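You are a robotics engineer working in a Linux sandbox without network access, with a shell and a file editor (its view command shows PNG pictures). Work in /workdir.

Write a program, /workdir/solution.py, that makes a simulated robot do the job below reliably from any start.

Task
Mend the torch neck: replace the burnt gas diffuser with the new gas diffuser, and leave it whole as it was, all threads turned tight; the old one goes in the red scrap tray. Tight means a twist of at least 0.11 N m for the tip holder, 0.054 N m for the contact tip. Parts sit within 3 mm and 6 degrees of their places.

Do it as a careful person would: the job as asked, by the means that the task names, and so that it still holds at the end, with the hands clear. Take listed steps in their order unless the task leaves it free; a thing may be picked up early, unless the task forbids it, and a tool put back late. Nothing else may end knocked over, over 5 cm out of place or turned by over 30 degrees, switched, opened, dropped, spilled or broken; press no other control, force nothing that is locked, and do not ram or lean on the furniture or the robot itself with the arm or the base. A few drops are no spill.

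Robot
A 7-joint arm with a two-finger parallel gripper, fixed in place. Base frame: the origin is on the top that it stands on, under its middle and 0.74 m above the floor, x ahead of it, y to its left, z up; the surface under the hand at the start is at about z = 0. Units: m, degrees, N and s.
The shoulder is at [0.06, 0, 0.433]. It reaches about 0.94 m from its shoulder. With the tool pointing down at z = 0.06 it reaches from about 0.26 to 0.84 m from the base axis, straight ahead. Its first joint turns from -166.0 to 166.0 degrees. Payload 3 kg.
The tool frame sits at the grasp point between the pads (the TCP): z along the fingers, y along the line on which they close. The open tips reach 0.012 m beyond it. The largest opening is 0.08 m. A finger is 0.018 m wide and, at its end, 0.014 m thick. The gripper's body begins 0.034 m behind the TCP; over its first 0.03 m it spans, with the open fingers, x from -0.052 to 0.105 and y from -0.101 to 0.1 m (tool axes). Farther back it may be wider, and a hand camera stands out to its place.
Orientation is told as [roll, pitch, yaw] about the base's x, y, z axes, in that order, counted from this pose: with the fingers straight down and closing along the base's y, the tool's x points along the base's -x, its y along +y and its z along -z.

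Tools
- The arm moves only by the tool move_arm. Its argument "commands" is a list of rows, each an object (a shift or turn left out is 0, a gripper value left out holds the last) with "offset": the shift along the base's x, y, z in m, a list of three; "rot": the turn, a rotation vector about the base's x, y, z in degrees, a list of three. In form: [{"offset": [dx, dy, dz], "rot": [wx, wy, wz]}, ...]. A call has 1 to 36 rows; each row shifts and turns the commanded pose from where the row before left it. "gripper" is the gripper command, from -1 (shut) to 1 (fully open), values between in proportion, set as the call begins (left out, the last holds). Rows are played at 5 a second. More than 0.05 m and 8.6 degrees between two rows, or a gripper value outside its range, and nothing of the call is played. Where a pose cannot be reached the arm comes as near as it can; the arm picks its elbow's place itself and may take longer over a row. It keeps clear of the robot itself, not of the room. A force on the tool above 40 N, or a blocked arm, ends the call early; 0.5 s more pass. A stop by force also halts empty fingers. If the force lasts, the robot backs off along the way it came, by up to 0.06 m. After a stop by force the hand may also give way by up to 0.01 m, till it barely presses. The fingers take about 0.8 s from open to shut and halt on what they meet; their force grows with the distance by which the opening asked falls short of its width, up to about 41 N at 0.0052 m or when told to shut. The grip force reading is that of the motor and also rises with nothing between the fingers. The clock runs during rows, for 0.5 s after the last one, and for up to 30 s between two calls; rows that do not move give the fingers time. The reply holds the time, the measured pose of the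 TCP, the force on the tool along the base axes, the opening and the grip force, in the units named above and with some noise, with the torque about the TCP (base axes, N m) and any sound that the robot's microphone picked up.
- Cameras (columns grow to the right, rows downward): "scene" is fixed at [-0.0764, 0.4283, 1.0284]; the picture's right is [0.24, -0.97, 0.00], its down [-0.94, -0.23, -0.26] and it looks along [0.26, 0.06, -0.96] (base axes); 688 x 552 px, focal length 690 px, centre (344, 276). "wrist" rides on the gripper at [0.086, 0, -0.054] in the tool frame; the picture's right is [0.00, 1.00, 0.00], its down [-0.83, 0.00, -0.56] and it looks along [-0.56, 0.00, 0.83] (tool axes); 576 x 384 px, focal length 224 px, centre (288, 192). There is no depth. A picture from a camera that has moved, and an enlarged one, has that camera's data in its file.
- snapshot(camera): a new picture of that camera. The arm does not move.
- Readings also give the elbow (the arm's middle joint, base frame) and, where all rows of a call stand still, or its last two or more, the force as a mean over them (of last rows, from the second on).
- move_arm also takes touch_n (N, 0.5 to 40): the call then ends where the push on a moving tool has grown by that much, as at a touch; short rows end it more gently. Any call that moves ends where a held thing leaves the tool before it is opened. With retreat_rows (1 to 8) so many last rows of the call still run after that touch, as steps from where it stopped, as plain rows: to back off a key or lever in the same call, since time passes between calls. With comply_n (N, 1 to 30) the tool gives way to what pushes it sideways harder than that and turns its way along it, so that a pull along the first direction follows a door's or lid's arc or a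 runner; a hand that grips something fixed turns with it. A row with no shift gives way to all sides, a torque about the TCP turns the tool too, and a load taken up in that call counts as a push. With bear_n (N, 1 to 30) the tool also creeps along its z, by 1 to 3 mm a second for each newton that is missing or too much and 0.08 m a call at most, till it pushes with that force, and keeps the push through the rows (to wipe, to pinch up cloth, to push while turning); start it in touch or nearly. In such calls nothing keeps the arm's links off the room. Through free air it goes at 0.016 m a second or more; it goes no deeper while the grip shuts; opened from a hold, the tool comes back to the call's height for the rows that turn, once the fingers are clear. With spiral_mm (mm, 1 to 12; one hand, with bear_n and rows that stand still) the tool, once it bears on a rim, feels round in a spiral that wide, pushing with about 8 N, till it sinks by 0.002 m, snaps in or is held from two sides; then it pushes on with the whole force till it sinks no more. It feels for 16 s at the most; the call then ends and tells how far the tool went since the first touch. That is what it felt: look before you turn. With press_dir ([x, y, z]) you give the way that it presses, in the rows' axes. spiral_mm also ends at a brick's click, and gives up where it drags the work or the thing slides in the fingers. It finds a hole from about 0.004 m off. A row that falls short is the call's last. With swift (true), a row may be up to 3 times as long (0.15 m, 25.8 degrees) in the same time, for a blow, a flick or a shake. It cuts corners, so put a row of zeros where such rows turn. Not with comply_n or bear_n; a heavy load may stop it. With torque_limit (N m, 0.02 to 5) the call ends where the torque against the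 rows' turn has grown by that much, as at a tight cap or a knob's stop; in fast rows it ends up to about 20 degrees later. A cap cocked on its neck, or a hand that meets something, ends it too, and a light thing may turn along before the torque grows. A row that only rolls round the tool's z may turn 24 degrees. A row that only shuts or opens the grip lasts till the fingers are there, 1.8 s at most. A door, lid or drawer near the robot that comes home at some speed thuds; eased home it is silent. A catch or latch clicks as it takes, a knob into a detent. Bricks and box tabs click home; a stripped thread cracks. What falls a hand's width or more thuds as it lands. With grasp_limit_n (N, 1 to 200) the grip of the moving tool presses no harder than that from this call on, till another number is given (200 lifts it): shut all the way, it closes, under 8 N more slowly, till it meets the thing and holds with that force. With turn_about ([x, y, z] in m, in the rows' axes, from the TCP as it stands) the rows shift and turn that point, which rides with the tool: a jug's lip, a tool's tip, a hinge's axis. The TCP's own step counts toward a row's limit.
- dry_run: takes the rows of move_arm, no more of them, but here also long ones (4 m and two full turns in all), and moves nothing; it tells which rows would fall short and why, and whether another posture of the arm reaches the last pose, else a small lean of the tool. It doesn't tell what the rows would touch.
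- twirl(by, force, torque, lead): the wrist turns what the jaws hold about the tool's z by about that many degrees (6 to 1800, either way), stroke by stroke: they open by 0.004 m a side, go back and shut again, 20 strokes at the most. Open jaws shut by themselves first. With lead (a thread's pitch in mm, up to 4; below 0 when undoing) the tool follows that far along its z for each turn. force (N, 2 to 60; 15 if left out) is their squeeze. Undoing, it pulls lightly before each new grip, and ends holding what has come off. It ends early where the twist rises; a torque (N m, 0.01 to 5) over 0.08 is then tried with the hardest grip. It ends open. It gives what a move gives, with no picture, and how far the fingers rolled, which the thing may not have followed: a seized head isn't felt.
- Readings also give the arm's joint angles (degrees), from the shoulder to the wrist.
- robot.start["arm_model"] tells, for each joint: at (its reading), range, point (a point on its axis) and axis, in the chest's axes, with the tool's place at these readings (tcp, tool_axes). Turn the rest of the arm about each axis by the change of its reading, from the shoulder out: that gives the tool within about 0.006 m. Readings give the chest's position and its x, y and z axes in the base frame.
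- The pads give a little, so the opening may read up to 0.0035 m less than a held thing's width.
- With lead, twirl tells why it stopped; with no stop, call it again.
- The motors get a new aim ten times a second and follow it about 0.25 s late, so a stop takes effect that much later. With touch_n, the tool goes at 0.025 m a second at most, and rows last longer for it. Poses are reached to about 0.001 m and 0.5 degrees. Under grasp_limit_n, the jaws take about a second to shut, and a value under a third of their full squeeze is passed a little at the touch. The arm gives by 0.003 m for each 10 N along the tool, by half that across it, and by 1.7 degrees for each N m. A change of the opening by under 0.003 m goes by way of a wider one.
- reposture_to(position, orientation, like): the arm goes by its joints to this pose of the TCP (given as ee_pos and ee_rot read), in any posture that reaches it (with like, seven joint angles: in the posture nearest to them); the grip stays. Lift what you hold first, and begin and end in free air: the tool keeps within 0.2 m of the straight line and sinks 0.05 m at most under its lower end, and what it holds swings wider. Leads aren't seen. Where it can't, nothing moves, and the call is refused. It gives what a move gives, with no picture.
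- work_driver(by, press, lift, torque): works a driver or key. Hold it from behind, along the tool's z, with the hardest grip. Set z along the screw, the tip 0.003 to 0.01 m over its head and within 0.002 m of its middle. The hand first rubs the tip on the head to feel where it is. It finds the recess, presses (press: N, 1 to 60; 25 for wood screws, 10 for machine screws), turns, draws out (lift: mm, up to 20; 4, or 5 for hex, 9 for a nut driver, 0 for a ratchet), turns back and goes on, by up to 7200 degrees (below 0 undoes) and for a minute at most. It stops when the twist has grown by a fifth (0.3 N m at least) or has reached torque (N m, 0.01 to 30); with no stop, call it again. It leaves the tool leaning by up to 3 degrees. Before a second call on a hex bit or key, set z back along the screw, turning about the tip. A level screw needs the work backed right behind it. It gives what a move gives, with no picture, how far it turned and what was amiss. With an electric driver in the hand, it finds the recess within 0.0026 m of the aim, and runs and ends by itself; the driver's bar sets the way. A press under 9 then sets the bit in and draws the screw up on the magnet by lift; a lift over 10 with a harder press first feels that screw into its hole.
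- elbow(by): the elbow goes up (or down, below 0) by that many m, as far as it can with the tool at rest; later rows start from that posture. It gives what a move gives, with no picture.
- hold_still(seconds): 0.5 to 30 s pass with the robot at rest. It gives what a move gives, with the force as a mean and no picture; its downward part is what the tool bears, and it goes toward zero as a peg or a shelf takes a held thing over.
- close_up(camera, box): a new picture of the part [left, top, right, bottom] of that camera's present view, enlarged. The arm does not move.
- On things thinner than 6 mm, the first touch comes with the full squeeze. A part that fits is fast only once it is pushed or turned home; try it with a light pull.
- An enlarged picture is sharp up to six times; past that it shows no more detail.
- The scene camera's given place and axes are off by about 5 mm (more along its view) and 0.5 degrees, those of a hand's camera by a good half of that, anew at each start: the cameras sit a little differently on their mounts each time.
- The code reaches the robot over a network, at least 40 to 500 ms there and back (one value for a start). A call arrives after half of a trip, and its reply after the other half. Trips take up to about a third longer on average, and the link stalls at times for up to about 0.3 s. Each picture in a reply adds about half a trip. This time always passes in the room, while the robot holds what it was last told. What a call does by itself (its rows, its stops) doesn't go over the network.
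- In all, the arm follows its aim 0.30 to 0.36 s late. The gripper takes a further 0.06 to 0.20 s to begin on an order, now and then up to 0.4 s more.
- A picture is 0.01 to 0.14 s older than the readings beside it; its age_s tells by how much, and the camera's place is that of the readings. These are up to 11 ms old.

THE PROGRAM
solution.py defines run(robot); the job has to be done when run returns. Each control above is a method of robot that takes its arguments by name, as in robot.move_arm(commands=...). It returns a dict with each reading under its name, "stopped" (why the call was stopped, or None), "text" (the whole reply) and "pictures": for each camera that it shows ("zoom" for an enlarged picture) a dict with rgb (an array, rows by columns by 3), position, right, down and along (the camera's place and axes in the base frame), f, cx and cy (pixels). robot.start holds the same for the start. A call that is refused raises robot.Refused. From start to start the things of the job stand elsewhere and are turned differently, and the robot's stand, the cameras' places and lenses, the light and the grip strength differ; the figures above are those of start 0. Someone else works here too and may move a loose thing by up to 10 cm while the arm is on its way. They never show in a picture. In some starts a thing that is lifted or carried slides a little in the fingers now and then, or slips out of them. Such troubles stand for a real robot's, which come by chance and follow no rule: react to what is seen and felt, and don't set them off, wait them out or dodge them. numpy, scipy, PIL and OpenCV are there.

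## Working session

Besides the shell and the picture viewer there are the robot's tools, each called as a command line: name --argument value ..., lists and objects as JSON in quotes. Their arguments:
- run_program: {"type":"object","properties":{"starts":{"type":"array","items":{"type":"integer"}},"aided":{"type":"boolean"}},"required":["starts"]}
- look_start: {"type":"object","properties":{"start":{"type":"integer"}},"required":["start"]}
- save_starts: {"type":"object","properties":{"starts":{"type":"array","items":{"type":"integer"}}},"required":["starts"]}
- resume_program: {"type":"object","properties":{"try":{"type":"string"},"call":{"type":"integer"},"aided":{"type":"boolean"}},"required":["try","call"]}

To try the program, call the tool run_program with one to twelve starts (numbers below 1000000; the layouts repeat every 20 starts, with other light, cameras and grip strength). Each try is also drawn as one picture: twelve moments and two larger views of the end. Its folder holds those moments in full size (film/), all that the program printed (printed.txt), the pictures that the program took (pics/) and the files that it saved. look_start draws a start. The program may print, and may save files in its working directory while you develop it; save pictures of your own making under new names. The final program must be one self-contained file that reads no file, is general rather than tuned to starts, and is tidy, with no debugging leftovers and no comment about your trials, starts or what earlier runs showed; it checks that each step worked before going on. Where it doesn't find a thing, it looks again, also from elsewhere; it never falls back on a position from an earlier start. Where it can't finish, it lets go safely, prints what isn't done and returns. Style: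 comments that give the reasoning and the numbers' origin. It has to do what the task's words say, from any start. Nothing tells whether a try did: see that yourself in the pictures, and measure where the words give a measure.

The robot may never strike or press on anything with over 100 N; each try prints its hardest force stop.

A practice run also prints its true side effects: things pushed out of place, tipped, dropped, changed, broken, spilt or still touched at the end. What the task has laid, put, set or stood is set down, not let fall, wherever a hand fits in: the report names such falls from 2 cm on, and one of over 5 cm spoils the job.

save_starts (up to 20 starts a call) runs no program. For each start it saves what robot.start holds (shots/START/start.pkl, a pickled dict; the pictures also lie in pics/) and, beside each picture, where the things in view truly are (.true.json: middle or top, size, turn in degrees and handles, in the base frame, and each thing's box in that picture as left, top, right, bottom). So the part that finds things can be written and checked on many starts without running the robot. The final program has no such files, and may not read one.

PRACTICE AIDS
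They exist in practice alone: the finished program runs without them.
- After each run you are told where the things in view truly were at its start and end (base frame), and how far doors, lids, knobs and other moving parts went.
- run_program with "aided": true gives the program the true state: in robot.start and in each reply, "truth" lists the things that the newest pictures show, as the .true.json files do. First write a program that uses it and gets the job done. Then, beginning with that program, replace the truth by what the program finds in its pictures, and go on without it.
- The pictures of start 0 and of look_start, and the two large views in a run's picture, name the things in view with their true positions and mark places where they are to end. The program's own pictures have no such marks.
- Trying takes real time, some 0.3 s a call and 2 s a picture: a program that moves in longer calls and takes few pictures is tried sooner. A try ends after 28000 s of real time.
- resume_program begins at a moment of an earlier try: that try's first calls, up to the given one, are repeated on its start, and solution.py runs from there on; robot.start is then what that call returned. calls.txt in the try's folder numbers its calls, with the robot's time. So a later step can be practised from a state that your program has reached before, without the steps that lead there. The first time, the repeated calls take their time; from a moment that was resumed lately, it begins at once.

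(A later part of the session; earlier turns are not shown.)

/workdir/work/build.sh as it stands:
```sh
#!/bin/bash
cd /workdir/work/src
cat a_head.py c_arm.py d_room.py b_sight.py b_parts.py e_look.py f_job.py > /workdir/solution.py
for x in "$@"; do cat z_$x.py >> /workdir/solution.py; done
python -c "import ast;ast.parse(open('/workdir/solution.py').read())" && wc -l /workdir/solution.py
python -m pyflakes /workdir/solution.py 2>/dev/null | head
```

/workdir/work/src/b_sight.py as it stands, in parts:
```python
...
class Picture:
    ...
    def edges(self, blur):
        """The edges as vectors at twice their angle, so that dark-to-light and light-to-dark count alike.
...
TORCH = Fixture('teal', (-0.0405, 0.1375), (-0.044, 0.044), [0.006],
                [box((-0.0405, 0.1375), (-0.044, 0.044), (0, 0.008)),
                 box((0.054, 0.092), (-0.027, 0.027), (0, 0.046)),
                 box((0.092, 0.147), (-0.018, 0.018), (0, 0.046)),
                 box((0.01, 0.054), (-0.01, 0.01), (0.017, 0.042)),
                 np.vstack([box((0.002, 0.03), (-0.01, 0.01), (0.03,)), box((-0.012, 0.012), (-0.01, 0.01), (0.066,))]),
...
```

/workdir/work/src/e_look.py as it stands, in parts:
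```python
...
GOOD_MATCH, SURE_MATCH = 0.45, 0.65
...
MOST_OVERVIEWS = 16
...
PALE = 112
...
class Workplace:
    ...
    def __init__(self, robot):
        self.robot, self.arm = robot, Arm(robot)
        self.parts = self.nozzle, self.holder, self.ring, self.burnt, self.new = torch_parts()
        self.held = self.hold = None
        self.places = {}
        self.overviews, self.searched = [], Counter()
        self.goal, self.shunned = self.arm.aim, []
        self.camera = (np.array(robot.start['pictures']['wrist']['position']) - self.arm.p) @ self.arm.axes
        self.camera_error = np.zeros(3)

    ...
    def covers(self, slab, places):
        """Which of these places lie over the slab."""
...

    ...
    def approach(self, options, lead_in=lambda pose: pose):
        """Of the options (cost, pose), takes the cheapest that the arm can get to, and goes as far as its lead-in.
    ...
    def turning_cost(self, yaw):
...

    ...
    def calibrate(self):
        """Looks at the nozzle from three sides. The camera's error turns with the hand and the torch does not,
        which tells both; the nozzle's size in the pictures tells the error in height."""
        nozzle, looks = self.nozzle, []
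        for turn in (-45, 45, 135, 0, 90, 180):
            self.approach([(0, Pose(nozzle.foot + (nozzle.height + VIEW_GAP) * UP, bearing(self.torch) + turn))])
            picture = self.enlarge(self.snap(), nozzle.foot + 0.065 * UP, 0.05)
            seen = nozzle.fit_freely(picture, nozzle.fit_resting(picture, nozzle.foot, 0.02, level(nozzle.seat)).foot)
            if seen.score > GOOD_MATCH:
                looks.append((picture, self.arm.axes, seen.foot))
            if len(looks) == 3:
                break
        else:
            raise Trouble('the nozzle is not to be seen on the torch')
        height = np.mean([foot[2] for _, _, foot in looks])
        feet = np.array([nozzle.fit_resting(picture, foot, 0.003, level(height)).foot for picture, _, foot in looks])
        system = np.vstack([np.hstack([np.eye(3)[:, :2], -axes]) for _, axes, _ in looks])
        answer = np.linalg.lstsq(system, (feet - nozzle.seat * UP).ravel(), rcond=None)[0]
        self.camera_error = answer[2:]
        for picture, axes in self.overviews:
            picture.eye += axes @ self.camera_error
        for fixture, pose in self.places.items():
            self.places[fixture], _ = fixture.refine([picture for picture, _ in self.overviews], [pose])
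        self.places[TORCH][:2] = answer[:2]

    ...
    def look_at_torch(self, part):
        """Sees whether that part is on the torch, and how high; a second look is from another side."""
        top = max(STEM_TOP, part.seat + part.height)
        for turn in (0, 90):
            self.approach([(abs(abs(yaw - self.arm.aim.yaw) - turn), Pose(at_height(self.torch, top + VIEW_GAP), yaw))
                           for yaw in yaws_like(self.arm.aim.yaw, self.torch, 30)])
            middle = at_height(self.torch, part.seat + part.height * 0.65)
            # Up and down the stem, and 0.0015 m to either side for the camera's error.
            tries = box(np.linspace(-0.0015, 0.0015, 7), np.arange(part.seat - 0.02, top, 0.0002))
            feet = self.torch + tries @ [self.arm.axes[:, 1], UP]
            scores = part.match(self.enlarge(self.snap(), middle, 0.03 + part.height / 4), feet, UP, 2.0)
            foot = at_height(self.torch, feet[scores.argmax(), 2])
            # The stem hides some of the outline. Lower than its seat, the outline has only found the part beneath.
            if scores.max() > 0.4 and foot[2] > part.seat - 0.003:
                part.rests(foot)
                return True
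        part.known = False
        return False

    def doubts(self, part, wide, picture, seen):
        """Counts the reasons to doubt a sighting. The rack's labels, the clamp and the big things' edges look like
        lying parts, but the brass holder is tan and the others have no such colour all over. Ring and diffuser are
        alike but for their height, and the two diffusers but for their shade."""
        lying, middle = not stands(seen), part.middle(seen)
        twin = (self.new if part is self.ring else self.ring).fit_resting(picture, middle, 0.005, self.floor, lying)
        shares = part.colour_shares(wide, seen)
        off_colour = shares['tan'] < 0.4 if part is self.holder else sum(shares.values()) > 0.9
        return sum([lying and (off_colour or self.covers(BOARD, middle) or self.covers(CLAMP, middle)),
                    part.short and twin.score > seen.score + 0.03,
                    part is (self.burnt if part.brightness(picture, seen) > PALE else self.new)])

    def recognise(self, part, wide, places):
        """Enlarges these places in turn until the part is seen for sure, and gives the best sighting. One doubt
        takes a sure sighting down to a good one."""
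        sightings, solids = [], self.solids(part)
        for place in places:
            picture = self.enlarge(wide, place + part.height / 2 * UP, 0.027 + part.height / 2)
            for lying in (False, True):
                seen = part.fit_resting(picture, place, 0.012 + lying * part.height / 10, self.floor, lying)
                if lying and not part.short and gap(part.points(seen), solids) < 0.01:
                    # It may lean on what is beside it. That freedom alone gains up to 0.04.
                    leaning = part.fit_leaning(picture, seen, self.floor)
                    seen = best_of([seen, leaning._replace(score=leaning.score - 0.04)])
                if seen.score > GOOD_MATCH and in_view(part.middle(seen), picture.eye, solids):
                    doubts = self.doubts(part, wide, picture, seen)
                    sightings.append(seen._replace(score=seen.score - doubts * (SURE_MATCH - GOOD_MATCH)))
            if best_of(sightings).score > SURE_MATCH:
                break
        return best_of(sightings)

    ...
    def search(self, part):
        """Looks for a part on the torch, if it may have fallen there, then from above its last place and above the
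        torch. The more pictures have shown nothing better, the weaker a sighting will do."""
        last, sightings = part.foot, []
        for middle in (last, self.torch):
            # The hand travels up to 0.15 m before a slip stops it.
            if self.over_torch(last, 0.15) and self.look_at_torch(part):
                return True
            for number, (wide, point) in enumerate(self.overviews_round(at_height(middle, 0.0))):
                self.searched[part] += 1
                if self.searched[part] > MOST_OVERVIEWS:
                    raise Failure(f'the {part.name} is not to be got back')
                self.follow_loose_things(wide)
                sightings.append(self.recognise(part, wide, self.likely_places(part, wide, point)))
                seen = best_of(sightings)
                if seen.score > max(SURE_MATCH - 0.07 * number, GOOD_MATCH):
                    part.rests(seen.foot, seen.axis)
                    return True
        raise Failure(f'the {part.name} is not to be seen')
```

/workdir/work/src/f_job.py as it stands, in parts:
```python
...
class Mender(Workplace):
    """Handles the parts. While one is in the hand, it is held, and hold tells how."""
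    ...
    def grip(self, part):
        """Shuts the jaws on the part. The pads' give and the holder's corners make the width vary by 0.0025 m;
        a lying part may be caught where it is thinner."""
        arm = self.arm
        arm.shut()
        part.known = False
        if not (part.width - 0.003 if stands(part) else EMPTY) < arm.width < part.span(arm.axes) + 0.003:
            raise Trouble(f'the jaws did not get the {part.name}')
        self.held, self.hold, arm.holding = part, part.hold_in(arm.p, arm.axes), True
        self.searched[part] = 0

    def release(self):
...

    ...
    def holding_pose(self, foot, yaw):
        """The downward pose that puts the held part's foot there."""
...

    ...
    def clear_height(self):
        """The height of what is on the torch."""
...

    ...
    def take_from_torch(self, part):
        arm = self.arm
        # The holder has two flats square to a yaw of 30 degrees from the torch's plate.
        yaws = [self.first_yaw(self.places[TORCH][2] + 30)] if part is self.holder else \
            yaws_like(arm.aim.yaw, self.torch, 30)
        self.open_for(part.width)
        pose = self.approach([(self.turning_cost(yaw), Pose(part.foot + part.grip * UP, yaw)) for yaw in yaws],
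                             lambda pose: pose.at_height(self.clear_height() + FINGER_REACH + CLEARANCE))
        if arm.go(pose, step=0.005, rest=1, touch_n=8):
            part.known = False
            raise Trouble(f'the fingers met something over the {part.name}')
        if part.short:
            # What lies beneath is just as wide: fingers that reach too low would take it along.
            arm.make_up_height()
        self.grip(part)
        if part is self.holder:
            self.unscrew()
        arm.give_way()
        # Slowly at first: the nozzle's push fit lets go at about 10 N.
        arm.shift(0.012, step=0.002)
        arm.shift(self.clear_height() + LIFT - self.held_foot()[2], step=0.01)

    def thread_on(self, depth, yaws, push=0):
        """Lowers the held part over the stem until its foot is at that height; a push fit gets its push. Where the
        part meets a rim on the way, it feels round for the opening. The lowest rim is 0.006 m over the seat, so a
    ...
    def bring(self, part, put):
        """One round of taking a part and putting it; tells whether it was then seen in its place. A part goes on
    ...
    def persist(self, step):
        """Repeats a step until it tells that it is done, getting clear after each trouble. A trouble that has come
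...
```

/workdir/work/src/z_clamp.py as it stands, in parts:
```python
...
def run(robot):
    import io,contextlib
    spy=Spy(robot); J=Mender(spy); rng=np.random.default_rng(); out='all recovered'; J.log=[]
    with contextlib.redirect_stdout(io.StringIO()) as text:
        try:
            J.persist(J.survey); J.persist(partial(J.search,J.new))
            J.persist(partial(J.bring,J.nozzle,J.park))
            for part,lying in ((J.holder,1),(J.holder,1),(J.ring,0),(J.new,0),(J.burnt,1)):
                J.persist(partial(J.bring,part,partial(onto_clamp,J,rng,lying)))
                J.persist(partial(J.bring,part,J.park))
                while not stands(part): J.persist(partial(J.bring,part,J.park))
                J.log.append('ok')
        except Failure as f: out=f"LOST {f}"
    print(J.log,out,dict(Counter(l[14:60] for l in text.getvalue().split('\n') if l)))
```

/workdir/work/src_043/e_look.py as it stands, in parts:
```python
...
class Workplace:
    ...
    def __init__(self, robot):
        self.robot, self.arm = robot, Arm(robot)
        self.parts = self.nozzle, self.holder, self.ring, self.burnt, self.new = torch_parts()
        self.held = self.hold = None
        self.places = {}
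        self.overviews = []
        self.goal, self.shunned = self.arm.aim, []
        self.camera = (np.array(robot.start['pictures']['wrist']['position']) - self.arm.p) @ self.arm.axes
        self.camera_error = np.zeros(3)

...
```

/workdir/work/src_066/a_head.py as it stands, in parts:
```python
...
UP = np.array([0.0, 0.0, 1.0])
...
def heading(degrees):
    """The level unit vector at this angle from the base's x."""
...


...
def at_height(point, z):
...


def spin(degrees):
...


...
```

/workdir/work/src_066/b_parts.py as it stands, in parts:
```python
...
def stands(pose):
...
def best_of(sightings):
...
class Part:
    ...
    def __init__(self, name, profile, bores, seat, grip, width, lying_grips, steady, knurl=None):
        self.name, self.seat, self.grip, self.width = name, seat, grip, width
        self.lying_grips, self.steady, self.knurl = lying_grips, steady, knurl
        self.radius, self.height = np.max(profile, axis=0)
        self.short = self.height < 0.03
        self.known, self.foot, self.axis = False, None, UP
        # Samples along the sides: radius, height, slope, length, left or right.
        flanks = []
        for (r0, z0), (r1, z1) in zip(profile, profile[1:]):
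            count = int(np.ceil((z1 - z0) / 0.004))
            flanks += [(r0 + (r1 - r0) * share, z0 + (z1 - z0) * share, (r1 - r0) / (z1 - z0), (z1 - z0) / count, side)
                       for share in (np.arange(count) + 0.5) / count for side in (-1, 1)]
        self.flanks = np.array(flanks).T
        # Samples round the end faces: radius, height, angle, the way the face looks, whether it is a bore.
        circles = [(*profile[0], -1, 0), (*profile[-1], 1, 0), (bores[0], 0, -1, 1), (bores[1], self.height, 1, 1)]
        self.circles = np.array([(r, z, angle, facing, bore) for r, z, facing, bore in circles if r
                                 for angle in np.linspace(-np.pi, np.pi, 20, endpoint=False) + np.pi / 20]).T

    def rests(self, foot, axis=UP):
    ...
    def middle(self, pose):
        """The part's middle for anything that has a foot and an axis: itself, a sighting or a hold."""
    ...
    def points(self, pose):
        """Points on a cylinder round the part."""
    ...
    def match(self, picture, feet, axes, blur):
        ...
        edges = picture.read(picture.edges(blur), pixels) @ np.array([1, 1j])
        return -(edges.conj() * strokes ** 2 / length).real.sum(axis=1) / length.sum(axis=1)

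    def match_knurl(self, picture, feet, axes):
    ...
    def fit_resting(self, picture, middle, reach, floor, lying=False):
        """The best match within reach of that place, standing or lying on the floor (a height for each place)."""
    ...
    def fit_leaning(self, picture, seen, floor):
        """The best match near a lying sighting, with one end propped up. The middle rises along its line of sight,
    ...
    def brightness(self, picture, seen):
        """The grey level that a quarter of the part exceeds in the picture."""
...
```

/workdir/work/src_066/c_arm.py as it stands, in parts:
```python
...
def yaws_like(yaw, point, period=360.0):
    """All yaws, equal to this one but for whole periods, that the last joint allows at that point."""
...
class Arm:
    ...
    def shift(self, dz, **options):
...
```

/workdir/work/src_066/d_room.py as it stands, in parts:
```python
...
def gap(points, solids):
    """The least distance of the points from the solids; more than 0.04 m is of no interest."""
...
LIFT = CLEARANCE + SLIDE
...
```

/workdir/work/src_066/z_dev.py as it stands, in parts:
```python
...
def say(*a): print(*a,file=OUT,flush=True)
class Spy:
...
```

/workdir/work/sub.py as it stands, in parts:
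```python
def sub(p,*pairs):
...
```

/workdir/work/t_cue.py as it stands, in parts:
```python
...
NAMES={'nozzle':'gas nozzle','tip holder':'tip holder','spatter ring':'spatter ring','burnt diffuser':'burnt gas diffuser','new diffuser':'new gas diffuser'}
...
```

```bash
cd /workdir; for s in 0 2 9; do echo == $s; awk '/PUT/{p=1} p' runs/068_start$s/trace.txt | grep -v "elbow" | sed -E 's/([SL][0-3][0-9] )+//g' | cut -c1-330 | head -42; done
```

```text
== 0
   PUT [0.178, 0.624, 0.056] 107
[107 t=204.3 pic19] search:tip holder
     seen tip holder True [0.1633 0.3206 0.014 ]  err [ -14.7 -303.4  -29. ] L44 tw63 b261? L47 tw55 b247? L46 tw53 b248? L56 L41 L47 tw36 b202? L40 L45 tw53 b238? L44 tw67 b261? L55 tw56 b241? L65 L55 L40 L51 L43 tw63 b252? L42 tw39 b220? L43 tw52 b247? L54 L54 L41 L43 tw50 b247? L45 tw68 b261? L43 L60 L53 L41 L54 L49 tw56 b253
[204 t=263.2 pic108] take_from_bench:tip holder
     seen tip holder False [0.1633 0.3206 0.014 ]  err None S9 ([0.178, 0.624, 0.056], 107)
   TROUBLE in take_from_bench the tip holder is not where it was []
[212 t=286.9 pic110] search:tip holder
     seen tip holder True [0.1654 0.3244 0.014 ]  err [ -12.6 -299.6  -29. ] S43 L49 tw58 b233? L46 tw57 b261? S52 tw22 b257 L48 tw72 b221? L51 S6 L49 tw58 b239? S91 tw29 b261 L50 tw69 b260? ([0.178, 0.624, 0.056], 107)
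[227 t=289.8 pic123] take_from_bench:tip holder
     seen tip holder False [0.1654 0.3244 0.014 ]  err None L46 tw40 b261? ([0.178, 0.624, 0.056], 107)
   TROUBLE in take_from_bench the tip holder is not where it was []
[235 t=307.6 pic125] search:tip holder
     seen tip holder True [0.1657 0.3244 0.014 ]  err [ -12.3 -299.6  -29. ] L48 tw57 b216? S46 tw21 b261 L46 tw69 b261? S92 tw29 b261 L52 tw71 b260? ([0.178, 0.624, 0.056], 107)
[241 t=310.6 pic129] take_from_bench:tip holder
     seen tip holder False [0.1657 0.3244 0.014 ]  err None S9 L41 ([0.178, 0.624, 0.056], 107)
   TROUBLE in take_from_bench the tip holder is not where it was []
[249 t=322.9 pic131] search:tip holder
     seen tip holder True [0.1659 0.3251 0.014 ]  err [ -12.1 -298.9  -29. ] L49 tw56 b240? L45 tw52 b261? L47 tw68 b261? L42 L52 S7 L48 tw57 b247? S41 L47 tw54 b261? S91 tw28 b261 L50 tw69 b261? ([0.178, 0.624, 0.056], 107)
[265 t=325.9 pic145] shove:tip holder
[273 t=357.1 pic145] search:tip holder
     seen tip holder True [0.1661 0.3252 0.014 ]  err [ -11.9 -298.8  -29. ] L49 tw58 b241? L49 tw55 b261? S44 L48 tw70 b261? L43 S9 L49 tw59 b231? S44 L50 tw72 b261? S92 tw27 b261 L52 tw68 b261? ([0.178, 0.624, 0.056], 107)
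[289 t=361.9 pic158] take_from_bench:tip holder
     seen tip holder False [0.1661 0.3252 0.014 ]  err None L42 ([0.178, 0.624, 0.056], 107)
   TROUBLE in take_from_bench the tip holder is not where it was []
[297 t=382.6 pic160] search:tip holder
     seen tip holder True [0.2298 0.5175 0.008 ]  err [  51.8 -106.5  -35. ] L48 tw57 b231? L46 tw67 b261? L48 tw54 b260? L50 S8 S4 L48 tw58 b229? S40 L48 tw57 b261? L47 tw47 b260? L51 L41 L51 L51 L40 L47 tw54 b254? S46 tw21 b261 L48 tw69 b261? L46 tw57 b260? L42 L47 tw56 b230? S44 L45 tw65 b236? S45 L45 tw53 b260? L40 L42 L42 L
[378 t=431.9 pic233] take_from_bench:tip holder
     seen tip holder False [0.2298 0.5175 0.008 ]  err None S7 ([0.178, 0.624, 0.056], 107)
   TROUBLE in take_from_bench the tip holder is not where it was []
== 2
   PUT [0.488, 0.179, 0.054] 95
[106 t=209.7 pic19] search:tip holder
     seen tip holder True [0.4923 0.1678 0.0546] [-0.3233  0.9463  0.    ] err [0.1 1.1 0.6] S42 L46 tw69 b249? S40 L44 tw67 b257? L46 tw63 b259? L43 S42 L61 tw63 b100? L48 S9 tw49 b260? L43 tw68 b257? L44 L61 tw57 b96? L59 tw47 b98? L41 L40 S41 L44 tw62 b260? L42 L56 tw48 b97? L59 tw45 b105? L41 L41 L40 L45 tw51 b260? L42 L45 L
[204 t=283.0 pic107] take_from_bench:tip holder
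     seen tip holder False [0.4923 0.1678 0.0546] [-0.3233  0.9463  0.    ] err None L65 tw57 b221? ([0.488, 0.179, 0.054], 95)
   TROUBLE in take_from_bench the tip holder is not where it was []
[212 t=312.4 pic109] search:tip holder
     seen tip holder True [0.4916 0.1667 0.0546] [-0.48    0.861   0.1679] err [-2.6 -1.1  2.8] L46 tw64 b237? L45 tw70 b233? L43 S44 L62 tw62 b102? L49 tw46 b260? L44 tw69 b247? L45 tw53 b260? L62 tw60 b105? L48 L41 L41 L40 tw55 b261? L46 tw30 b211? L57 L41 L47 tw54 b261? L42 L42 tw56 b259? L49 tw55 b261? L44 L43 L49 tw57 b259?
[306 t=380.1 pic195] take_from_bench:tip holder
     seen tip holder False [0.4916 0.1667 0.0546] [-0.48    0.861   0.1679] err None L59 ([0.488, 0.179, 0.054], 95)
   TROUBLE in take_from_bench the tip holder is not where it was []
[314 t=406.6 pic197] search:tip holder
     seen tip holder True [0.49   0.167  0.0546] [-0.3212  0.947   0.    ] err [-2.2  0.4  0.6] L46 tw70 b229? L44 tw65 b229? L44 tw63 b261? L57 tw50 b113? L43 L40 L40 tw50 b260? L44 tw70 b247? L42 L41 L58 L61 tw47 b101? L47 L46 tw70 b252? L47 tw64 b251? L43 S43 L62 tw52 b100? L62 tw57 b113? L40 L42 tw67 b260? L52 tw68 b261? L45
[408 t=475.7 pic283] take_from_bench:tip holder
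     seen tip holder False [0.49   0.167  0.0546] [-0.3212  0.947   0.    ] err None S41 L51 tw46 b259? ([0.488, 0.179, 0.054], 95)
   TROUBLE in take_from_bench the tip holder is not where it was []
[417 t=506.9 pic285] search:tip holder
     seen tip holder True [0.4899 0.1674 0.0546] [-0.3256  0.9455  0.    ] err [-2.4  0.7  0.6] L40 L49 S42 L45 tw69 b258? L43 tw67 b259? L42 L62 tw56 b103? L59 tw55 b98? L40 L46 L45 tw69 b256? L43 L44 L62 tw57 b104? L60 tw54 b107? L45 tw68 b252? L42 tw67 b259? L44 S41 L62 tw56 b121? L42 L43 tw48 b261? L46 tw69 b255? L44 S9 L50 
[514 t=582.7 pic371] shove:tip holder
   MOVED tip holder [0.488, 0.179, 0.054] [0.487, 0.269, 0.009] 95 616.7
   MOVED contact tip [0.479, 0.2, 0.052] [0.47, 0.253, 0.007] 95 616.7
[521 t=620.1 pic371] search:tip holder
[521 t=620.1 pic371] straighten
   TROUBLE in search the tip holder is not to be got back []
== 9
   PUT [0.565, -0.245, 0.054] 96
[115 t=212.7 pic23] search:tip holder
     seen tip holder True [ 0.5636 -0.2609  0.0546] [0.0553 0.9985 0.    ] err [-0.6 -2.9  0.6] L46 tw62 b246? L44 L44 tw61 b223? L40 tw52 b233? L45 tw68 b225? L54 tw59 b229? L44 L67 tw64 b107? L69 tw64 b111? L41 L44 tw62 b225? L43 tw39 b210? L45 tw52 b204? S40 L43 tw37 b222? L45 L48 tw65 b230? L70 tw65 b113? L69 tw64 b116? L49 
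[204 t=277.1 pic104] take_from_bench:tip holder
     seen tip holder True [ 0.5636 -0.257   0.0546] [0.0522 0.9986 0.    ] err [-0.7  1.   0.6] L73 tw57 b99? ([0.565, -0.245, 0.054], 96)
     grip [0.5654, -0.2148, 0.0625] [-0.2, 50.2, 86.4]
[215 t=314.5 pic106] park:tip holder
     hold 0.72 slide 2.6 swing 10
    ! 221 move_arm {'touch_n': 3} 330.1 [0.3129, -0.3467, 0.0444] [0.1, -39.6, 46.9] F [-0.1, -0.9, -0.2] Tz -0.03 w 0.0105 stopped in row 24: the force on the tool changed by as much as was ask  []
     seen tip holder True [ 0.3179 -0.3405  0.    ]  err [-0.1  1.5  0. ] S69 tw25 b65 
[225 t=333.0 pic109] take_from_bench:tip holder
     seen tip holder True [ 0.3177 -0.3408  0.    ]  err [-0.3  1.2  0. ] S76 tw39 b91 
     grip [0.3181, -0.3412, 0.0262] [0.3, -0.2, 48.8]
    ! 240 move_arm {'touch_n': 3} 367.7 [0.5694, -0.2469, 0.0642] [0.1, 60.3, -71.2] F [1.4, -0.2, 0.0] Tz 0.02 w 0.0171 stopped in row 26: the force on the tool changed by as much as was ask  []
   PUT [0.564, -0.235, 0.054] 95
[244 t=373.5 pic112] search:tip holder
     seen tip holder True [ 0.3942 -0.2136  0.0226] [ 0.7056 -0.1675  0.6885] err [-160.6   19.2  -22.4] L43 tw67 b245? L46 tw65 b237? S40 L48 tw71 b224? L42 tw49 b235? L46 tw71 b239? L45 tw53 b248? L66 tw63 b106? L43 tw65 b226? L46 tw70 b242? L44 L41 tw42 b220? L51 tw67 b253? L46 tw70 b226? L46 tw37 b180? L68 tw57 b112? S41 L66
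[336 t=441.4 pic195] take_from_bench:tip holder
     seen tip holder False [ 0.3942 -0.2136  0.0226] [ 0.7056 -0.1675  0.6885] err None ([0.564, -0.235, 0.054], 95)
   TROUBLE in take_from_bench the tip holder is not where it was []
[344 t=469.4 pic197] search:tip holder
     seen tip holder True [ 0.3919 -0.2162  0.014 ]  err [-172.1   18.8  -27. ] L51 tw65 b235? S43 L51 tw59 b235? L45 tw58 b225? S51 tw26 b235 L49 tw68 b238? S7 L40 S89 tw28 b242 L50 tw74 b243? ([0.564, -0.235, 0.054], 95)
[357 t=472.5 pic208] take_from_bench:tip holder
     seen tip holder False [ 0.3919 -0.2162  0.014 ]  err None L40 ([0.564, -0.235, 0.054], 95)
   TROUBLE in take_from_bench the tip holder is not where it was []
[365 t=490.2 pic210] search:tip holder
     seen tip holder True [ 0.392 -0.217  0.014]  err [-172.   18.  -27.] L51 tw67 b242? L45 tw58 b213? S48 tw26 b245 L48 tw67 b245? L41 S8 L41 S89 tw29 b247 L52 tw73 b247? ([0.564, -0.235, 0.054], 95)
[377 t=493.2 pic220] take_from_bench:tip holder
     seen tip holder False [ 0.392 -0.217  0.014]  err None L45 ([0.564, -0.235, 0.054], 95)
   TROUBLE in take_from_bench the tip holder is not where it was []
[385 t=510.4 pic222] search:tip holder
     seen tip holder True [ 0.3923 -0.2158  0.014 ]  err [-171.7   19.2  -27. ] L50 tw70 b171? L50 tw69 b161? L45 tw58 b226? S45 L49 tw69 b218? L46 tw43 b187? S5 L40 S5 L40 L44 tw59 b250? S40 L49 tw66 b226? S89 tw27 b261 L51 tw69 b261? ([0.564, -0.235, 0.054], 95)
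[403 t=513.5 pic238] shove:tip holder
[410 t=545.5 pic238] search:tip holder
[410 t=545.5 pic238] straighten
     seen tip holder True [ 0.3909 -0.2133  0.014 ]  err [-173.1   21.7  -27. ] L49 tw69 b238? S46 tw27 b250 L48 tw50 b253? L49 tw69 b163? L44 tw59 b237? L42 S5 S89 tw27 b261 L51 tw70 b260? ([0.564, -0.235, 0.054], 95)
[431 t=559.8 pic253] take_from_bench:tip holder
     seen tip holder False [ 0.3909 -0.2133  0.014 ]  err None L45 ([0.564, -0.235, 0.054], 95)
   TROUBLE in take_from_bench the tip holder is not where it was []
[439 t=580.4 pic255] search:tip holder
     seen tip holder True [ 0.3903 -0.2129  0.014 ]  err [-173.7   22.1  -27. ] L51 tw69 b160? L44 tw58 b239? S44 L47 tw63 b237? L40 S7 S6 L45 tw60 b219? S90 tw27 b246 L53 tw72 b246? ([0.564, -0.235, 0.054], 95)
[456 t=583.5 pic270] take_from_bench:tip holder
```

```bash
cd /workdir/work && cat > e8.py <<'E'
from sub import sub
sub('b_parts.py',
('''        return -(edges.conj() * strokes ** 2 / length).real.sum(axis=1) / length.sum(axis=1)
''','''        # End on, the holder's outline is just its tip, which any hole would match: three widths count at the least.
        least = 6 * self.radius * picture.focal / np.linalg.norm(feet - picture.eye, axis=1)
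        return -(edges.conj() * strokes ** 2 / length).real.sum(axis=1) / np.maximum(length.sum(axis=1), least)
'''))
sub('e_look.py',
('''        """Counts the reasons to doubt a sighting. The rack's labels, the clamp and the big things' edges look like
        lying parts, but the brass holder is tan and the others have no such colour all over. Ring and diffuser are
        alike but for their height, and the two diffusers but for their shade."""
''','''        """Counts the reasons to doubt a sighting. The rack's labels, the steel clamp and the big things' edges look
        like lying parts, but the brass holder is tan and the others have no such colour all over. Ring and diffuser
        are alike but for their height, and the two diffusers but for their shade. One close look may miss a part,
        but hardly two."""
'''),
('''        off_colour = shares['tan'] < 0.4 if part is self.holder else sum(shares.values()) > 0.9
        return sum([lying and (off_colour or self.covers(BOARD, middle) or self.covers(CLAMP, middle)),
                    part.short and twin.score > seen.score + 0.03,
                    part is (self.burnt if part.brightness(picture, seen) > PALE else self.new)])
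''','''        if part is self.holder:
            like_clutter = shares['tan'] < 0.4
        else:
            like_clutter = sum(shares.values()) > 0.9 or self.covers(CLAMP, middle)
        return sum([lying and (like_clutter or self.covers(BOARD, middle)),
                    part.short and twin.score > seen.score + 0.03,
                    part is (self.burnt if part.brightness(picture, seen) > PALE else self.new),
                    sum(np.linalg.norm(middle - place) < 0.015 for place in part.missed_at) > 1])
'''),
('''            for lying in (False, True):
                seen = part.fit_resting(picture, place, 0.012 + lying * part.height / 10, self.floor, lying)
                if lying and not part.short and gap(part.points(seen), solids) < 0.01:
                    # It may lean on what is beside it. That freedom alone gains up to 0.04.
                    leaning = part.fit_leaning(picture, seen, self.floor)
                    seen = best_of([seen, leaning._replace(score=leaning.score - 0.04)])
                if seen.score''','''            fits = [part.fit_resting(picture, place, 0.012 + lying * part.height / 10, self.floor, lying)
                    for lying in (False, True)]
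            if not part.short and gap(part.points(fits[1]), solids) < 0.01:
                # It may lean on what is beside it. That freedom alone gains up to 0.04.
                leaning = part.fit_leaning(picture, fits[1], self.floor)
                fits.append(leaning._replace(score=leaning.score - 0.04))
            for seen in fits:
                if seen.score'''),
('''        part.known = False
        if seen.score > GOOD_MATCH:
            part.rests(seen.foot, seen.axis)
        return part.known
''','''        if seen.score > GOOD_MATCH:
            part.rests(seen.foot, seen.axis)
        else:
            part.known = False
            part.missed_at.append(part.middle(part))
        return part.known
'''),
("        self.overviews, self.searched = [], Counter()\n","        self.overviews = []\n"),
('''                self.searched[part] += 1
                if self.searched[part] > MOST_OVERVIEWS:''','''                part.searches += 1
                if part.searches > MOST_OVERVIEWS:'''))
sub('f_job.py',("        self.searched[part] = 0\n","        part.searches, part.missed_at = 0, []\n"))
sub('b_parts.py',
("""        self.known, self.foot, self.axis = False, None, UP
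""","""        self.known, self.foot, self.axis = False, None, UP
        # Since it was last gripped: the overviews searched for it, and the places where a close look did not show it.
        self.searches, self.missed_at = 0, []
"""))
E
python e8.py; grep -n "searched" src/*.py; sed -i 's/((J.holder,1),(J.holder,1),(J.ring,0),(J.new,0),(J.burnt,1))/((J.holder,1),(J.holder,1),(J.holder,1),(J.holder,1))/' src/z_clamp.py; ./build.sh dev clamp
```

```text
src/a_head.py:9:not as expected, it is set down or searched for, and its step starts over. A part that has fallen is stood up again,
src/b_parts.py:41:        # Since it was last gripped: the overviews searched for it, and the places where a close look did not show it.
1918 /workdir/solution.py
```

run_program --starts '[227,0,2,9,24,45]' --aided true

```text
start 227: the program ran to its end; ended at 715 s after 534 calls; force stops 0; side effects: none; picture: runs/069_start227/film.png
truly, at the start (base frame, m): new gas diffuser middle [0.311, 0.308, 0.008], turned -133.0 degrees; gas nozzle middle [0.24, 0.5, 0.133], turned -90.0 degrees; red scrap tray top [0.198, 0.765, 0.004], turned -73.0 degrees
truly, at the end (base frame, m): new gas diffuser middle [0.311, 0.308, 0.008], turned -133.0 degrees; spatter ring middle [0.24, 0.5, 0.121], turned -90.0 degrees; tip holder middle [0.057, 0.362, 0.013], turned 144.0 degrees; contact tip middle [0.057, 0.362, 0.036], turned 144.0 degrees; gas nozzle middle [0.08, 0.5, 0.049], turned -90.0 degrees; burnt gas diffuser middle [0.24, 0.5, 0.108], turned -90.0 degrees; red scrap tray top [0.198, 0.765, 0.004], turned -73.0 degrees; scrap tray middle [0.198, 0.765, 0.015], turned -73.0 degrees; leaflet middle [0.459, 0.561, 0.133], turned -96.0 degrees
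['tip holder put 0.054/95', 'ok', 'tip holder put 0.054/95', 'ok', 'tip holder put 0.054/95', 'ok', 'tip holder put 0.054/95', 'ok'] all recovered {'it slipped out of the fingers.': 2, 'the tip holder has slid in the fingers.': 2}

start 0: the program ran to its end; ended at 764 s after 515 calls; force stops 0; side effects: none; picture: runs/069_start0/film.png
truly, at the start (base frame, m): new gas diffuser middle [0.211, 0.432, 0.022], turned -36.0 degrees; contact tip middle [0.19, 0.55, 0.161], turned -90.0 degrees; gas nozzle middle [0.19, 0.55, 0.133], turned -90.0 degrees; red scrap tray top [0.075, 0.715, 0.004], turned -106.0 degrees
truly, at the end (base frame, m): new gas diffuser middle [0.211, 0.432, 0.022], turned -36.0 degrees; spatter ring middle [0.19, 0.55, 0.121], turned -90.0 degrees; tip holder middle [0.332, 0.507, 0.013], turned -38.0 degrees; contact tip middle [0.332, 0.507, 0.036], turned -38.0 degrees; gas nozzle middle [0.03, 0.55, 0.049], turned -90.0 degrees; burnt gas diffuser middle [0.19, 0.55, 0.108], turned -90.0 degrees; red scrap tray top [0.075, 0.715, 0.004], turned -106.0 degrees; leaflet middle [0.514, 0.61, 0.133], turned -68.0 degrees; scrap tray middle [0.075, 0.715, 0.015], turned -106.0 degrees
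['tip holder put 0.054/97', 'ok', 'tip holder put 0.055/98', 'ok', 'tip holder put 0.009/95', 'ok', 'tip holder put 0.054/96', 'ok'] all recovered {'the tip holder has slid in the fingers.': 1, 'it slipped out of the fingers.': 2}

start 2: the program ran to its end; ended at 718 s after 456 calls; force stops 0; side effects: none; picture: runs/069_start2/film.png
truly, at the start (base frame, m): new gas diffuser middle [0.817, 0.187, 0.022], turned -7.0 degrees; gas nozzle middle [0.55, 0.19, 0.133], turned 0.0 degrees; red scrap tray top [0.38, 0.278, 0.004], turned 39.0 degrees
truly, at the end (base frame, m): new gas diffuser middle [0.817, 0.187, 0.022], turned -7.0 degrees; spatter ring middle [0.55, 0.19, 0.121], turned 0.0 degrees; tip holder middle [0.69, 0.085, 0.013], turned -105.0 degrees; contact tip middle [0.69, 0.085, 0.036], turned -105.0 degrees; gas nozzle middle [0.549, 0.03, 0.049], turned 0.0 degrees; burnt gas diffuser middle [0.55, 0.19, 0.108], turned 0.0 degrees; scrap tray middle [0.379, 0.28, 0.015], turned 40.0 degrees; leaflet middle [0.558, 0.486, 0.133], turned 1.0 degrees
['tip holder put 0.055/98', 'ok', 'tip holder put 0.056/106', 'ok', 'tip holder put 0.054/96', 'ok', 'tip holder put 0.054/95', 'ok'] all recovered {'it slipped out of the fingers.': 1}

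start 9: the program ran to its end; ended at 807 s after 512 calls; force stops 1, the hardest at 40 N; side effects: none; picture: runs/069_start9/film.png
truly, at the start (base frame, m): new gas diffuser middle [0.103, -0.236, 0.008], turned -95.0 degrees; contact tip middle [0.5, -0.24, 0.161], turned 180.0 degrees; gas nozzle middle [0.5, -0.24, 0.133], turned 180.0 degrees; red scrap tray top [0.755, -0.219, 0.004], turned -170.0 degrees
truly, at the end (base frame, m): new gas diffuser middle [0.103, -0.236, 0.008], turned -95.0 degrees; spatter ring middle [0.5, -0.24, 0.121], turned 180.0 degrees; tip holder middle [0.312, -0.343, 0.013], turned 135.0 degrees; contact tip middle [0.312, -0.343, 0.036], turned 135.0 degrees; gas nozzle middle [0.501, -0.082, 0.049], turned -180.0 degrees; burnt gas diffuser middle [0.5, -0.24, 0.108], turned 180.0 degrees; red scrap tray top [0.755, -0.219, 0.004], turned -170.0 degrees; leaflet middle [0.606, -0.535, 0.133], turned 164.0 degrees
['tip holder put 0.054/95', 'ok', 'tip holder put 0.054/96', 'ok', 'tip holder put 0.054/95', 'ok', 'tip holder put 0.054/96', 'ok'] all recovered {'the tip holder has slid in the fingers.': 3, 'the arm fell short.': 1}

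start 24: the program ran to its end; ended at 781 s after 435 calls; force stops 0; side effects: none; picture: runs/069_start24/film.png
truly, at the start (base frame, m): new gas diffuser middle [0.184, 0.366, 0.008], turned -53.0 degrees; contact tip middle [0.24, 0.5, 0.161], turned -90.0 degrees; gas nozzle middle [0.24, 0.5, 0.133], turned -90.0 degrees; red scrap tray top [0.138, 0.629, 0.004], turned -97.0 degrees; scrap tray middle [0.138, 0.629, 0.015], turned -97.0 degrees
truly, at the end (base frame, m): new gas diffuser middle [0.184, 0.366, 0.008], turned -53.0 degrees; spatter ring middle [0.24, 0.5, 0.121], turned -90.0 degrees; tip holder middle [0.383, 0.338, 0.013], turned 30.0 degrees; contact tip middle [0.383, 0.338, 0.036], turned 30.0 degrees; gas nozzle middle [0.08, 0.481, 0.049], turned -90.0 degrees; burnt gas diffuser middle [0.24, 0.5, 0.108], turned -90.0 degrees; red scrap tray top [0.138, 0.629, 0.004], turned -97.0 degrees; leaflet middle [0.581, 0.555, 0.133], turned -74.0 degrees; scrap tray middle [0.138, 0.629, 0.015], turned -97.0 degrees
['tip holder put 0.056/103', 'ok', 'tip holder put 0.055/101', 'ok', 'tip holder put 0.054/96', 'ok', 'tip holder put 0.056/103', 'ok'] all recovered {'the tip holder has slid in the fingers.': 1, 'it slipped out of the fingers.': 1}

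start 45: the program ran to its end; ended at 563 s after 381 calls; force stops 0; side effects: none; picture: runs/069_start45/film.png
truly, at the start (base frame, m): new gas diffuser middle [0.347, 0.147, 0.008], turned -20.0 degrees; contact tip middle [0.24, 0.4, 0.161], turned -90.0 degrees; gas nozzle middle [0.24, 0.4, 0.133], turned -90.0 degrees; red scrap tray top [0.15, 0.565, 0.004], turned -119.0 degrees; scrap tray middle [0.15, 0.565, 0.015], turned -119.0 degrees; leaflet middle [0.448, 0.533, 0.133], turned -94.0 degrees
truly, at the end (base frame, m): new gas diffuser middle [0.347, 0.147, 0.008], turned -20.0 degrees; spatter ring middle [0.24, 0.4, 0.121], turned -90.0 degrees; tip holder middle [0.005, 0.547, 0.013], turned -51.0 degrees; contact tip middle [0.005, 0.547, 0.036], turned -51.0 degrees; gas nozzle middle [0.082, 0.402, 0.049], turned -90.0 degrees; burnt gas diffuser middle [0.24, 0.4, 0.108], turned -90.0 degrees; scrap tray middle [0.15, 0.565, 0.015], turned -119.0 degrees; leaflet middle [0.448, 0.533, 0.133], turned -94.0 degrees
['tip holder put 0.055/102', 'ok', 'tip holder put 0.054/95', 'ok', 'tip holder put 0.054/95', 'ok', 'tip holder put 0.054/96', 'ok'] all recovered {}
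```

```bash
cd /workdir/work && cat src/z_torture.py src/z_ends.py; grep -h "left the tool\|slipped" /workdir/runs/06[5-9]*/trace.txt | grep "^    !" | grep -v "'gripper'" | cut -c1-140 | head -5
```

```text
def run(robot):
    J=Mender(Spy(robot)); arm=J.arm
    rng=np.random.default_rng(int(robot.start['pictures']['scene']['rgb'].astype(int).sum())+SEED)
    J.persist(J.survey); J.persist(partial(J.search,J.new)); T=J.places[TORCH]
    def spot():
        k=rng.choice(['torch','torch','torch','leaflet','tray','pedestal','part','rack'])
        if k=='torch': return k,placed(np.array([rng.uniform(-.06,.13),rng.uniform(-.07,.07),0]),T,T[2])
        if k=='leaflet' and LEAFLET in J.places: L=J.places[LEAFLET]; return k,placed(np.array([rng.uniform(-.15,.15),rng.uniform(-.04,.01),0]),L,L[2])
        if k=='tray': L=J.places[TRAY]; return k,placed(np.array([rng.uniform(-.09,.09),rng.uniform(-.07,.07),0]),L,L[2])
        if k=='rack': L=J.places[RACK]; return k,placed(np.array([rng.uniform(-.15,.15),rng.uniform(-.05,.05),0]),L,L[2])
        if k=='pedestal': return k,np.array([rng.uniform(.05,.2),rng.uniform(.25,.29),0])
        if k=='part':
            P=[p for p in J.parts if J.on_bench(p)]
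            if P: return k,at_height(P[rng.integers(len(P))].foot,0)+.045*heading(rng.uniform(0,360))
        return spot()
    def dropper():
        part=J.held
        for _ in range(20):
            k,c=spot(); S=J.solids()+PEDESTAL; O=[]
            for yaw,pitch in product(yaws_like(0,c,30),[rng.choice([0,10,20,30])]):
                for z in np.arange(.06,.2,.02):
                    pose=Pose(c+z*UP,yaw,pitch); pose=pose.moved(-pose.axes@J.hold.foot)
                    if crowding(pose,.04,S)==0 and gap(J.load@pose.axes.T+pose.p,S)>.01: O.append((z+rng.uniform(0,.02),pose)); break
            if O: break
        J.approach(O); arm.open(.05); say('   FORCED DROP',part.name,k,c); J.release(); part.known=False; J.robot.hold_still(seconds=4)
        return True
    def attempt(step,name):
        t0=J.robot.last['time_s']
        try: J.persist(step); ok='OK'
        except Failure as f: ok='FAIL '+str(f)
        say('RESULT',name,ok,round(J.robot.last['time_s']-t0)); return ok=='OK'
    def upright(part):
        return partial(J.bring,part,J.park)
    for part in PLAN(J):
        if J.on_torch(part) and part is not J.nozzle and J.on_torch(J.nozzle): break
        if not attempt(partial(J.bring,part,dropper),'drop '+part.name): break
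        ok=attempt(lambda: J.bring(part,J.park) and stands(part),'recover '+part.name); t=J.robot.T.get(NAMES[part.name]); print(part.name,ok,t and (t['centre'],t['tilt']))
        if not ok: break
SEED=1
PLAN=lambda J:[J.nozzle,J.nozzle,J.new,J.holder,J.holder,J.ring,J.burnt]


_all=Mender.all_grasps; DONE=set()
def all_(self,part):
    O=_all(self,part)
    if part.short and not stands(part) and part not in DONE:
        E=[o for o in O if abs(o[1].axes[:,1]@part.axis)>.85]; say('   ENDS',len(O),len(E),min([o[0] for o in O],default=0),min([o[0] for o in E],default=0))
        if E: DONE.add(part); return E
    return O
Mender.all_grasps=all_
_plan=plan_drops
def plan_drops(robot):
    P=_plan(robot)
    return P if P[0][0]=='new diffuser' else [('spatter ring','park',.8),('new diffuser','thread_on',.3)]
    ! 45 move_arm {} 74.8 [0.0313, 0.4481, 0.2185] [0.0, 0.2, -164.9] F [0.9, 0.6, -0.3] Tz 0.02 w 0.0005 the held thing left the tool  []
    ! 86 move_arm {} 146.9 [0.1298, 0.4499, 0.2938] [-0.1, -0.3, 170.4] F [-0.3, 0.0, 0.0] Tz -0.02 w 0.0001 the held thing left the tool  [
    ! 141 move_arm {} 258.9 [0.1498, 0.45, 0.2952] [0.1, -0.1, -109.8] F [0.5, -0.4, 0.5] Tz 0.01 w 0.0 the held thing left the tool  []
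    ! 182 move_arm {} 333.4 [0.0835, 0.4491, 0.2946] [-0.1, -0.2, 130.1] F [0.2, 0.3, -0.2] Tz 0.01 w 0.0 the held thing left the tool  []
    ! 231 move_arm {} 428.8 [0.0307, 0.4494, 0.2547] [0.2, 0.0, -139.4] F [-0.6, 0.3, 0.0] Tz 0.01 w 0.0001 the held thing left the tool  []
```

```bash
cd /workdir/work && cat > src/z_above.py <<'E'


def above(J,rng):
    part,arm=J.held,J.arm
    foot=at_height(J.torch+rng.uniform(.003,.013)*heading(rng.uniform(0,360)),J.clear_height()+LIFT+rng.uniform(0,.02))
    J.approach([(J.turning_cost(y),J.holding_pose(foot,y)) for y in yaws_like(arm.aim.yaw,J.torch,30)])
    J.release(); part.known=False
    J.robot.hold_still(seconds=3); arm.shift(.05); J.robot.snapshot(camera='wrist')
    t=J.robot.T.get(NAMES[part.name]); T=J.places[TORCH]; c=(np.array(t['centre'])-J.torch)@spin(T[2])
    J.log.append(f"{part.name[:3]} {(c*1000).round().astype(int).tolist()}/{t['tilt']:.0f}"); say('   PUT',t['centre'],t['tilt'],c)
    return True
def run(robot):
    import io,contextlib
    spy=Spy(robot); J=Mender(spy); rng=np.random.default_rng(); out='all recovered'; J.log=[]
    with contextlib.redirect_stdout(io.StringIO()) as text:
        try:
            J.persist(J.survey); J.persist(partial(J.search,J.new))
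            J.persist(partial(J.bring,J.nozzle,J.park))
            for part in (J.holder,J.holder,J.holder,J.ring,J.ring,J.burnt,J.new,J.new):
                J.persist(partial(J.bring,part,partial(above,J,rng)))
                J.persist(lambda: J.bring(part,J.scrap) if part is J.burnt else J.bring(part,J.park) and stands(part))
        except Failure as f: out=f"LOST {f} {spy.T[NAMES[part.name]]['centre']}"
    print('; '.join(J.log),out,dict(Counter(l[14:60] for l in text.getvalue().split('\n') if l)))
E
./build.sh dev above
```

```text
1915 /workdir/solution.py
```

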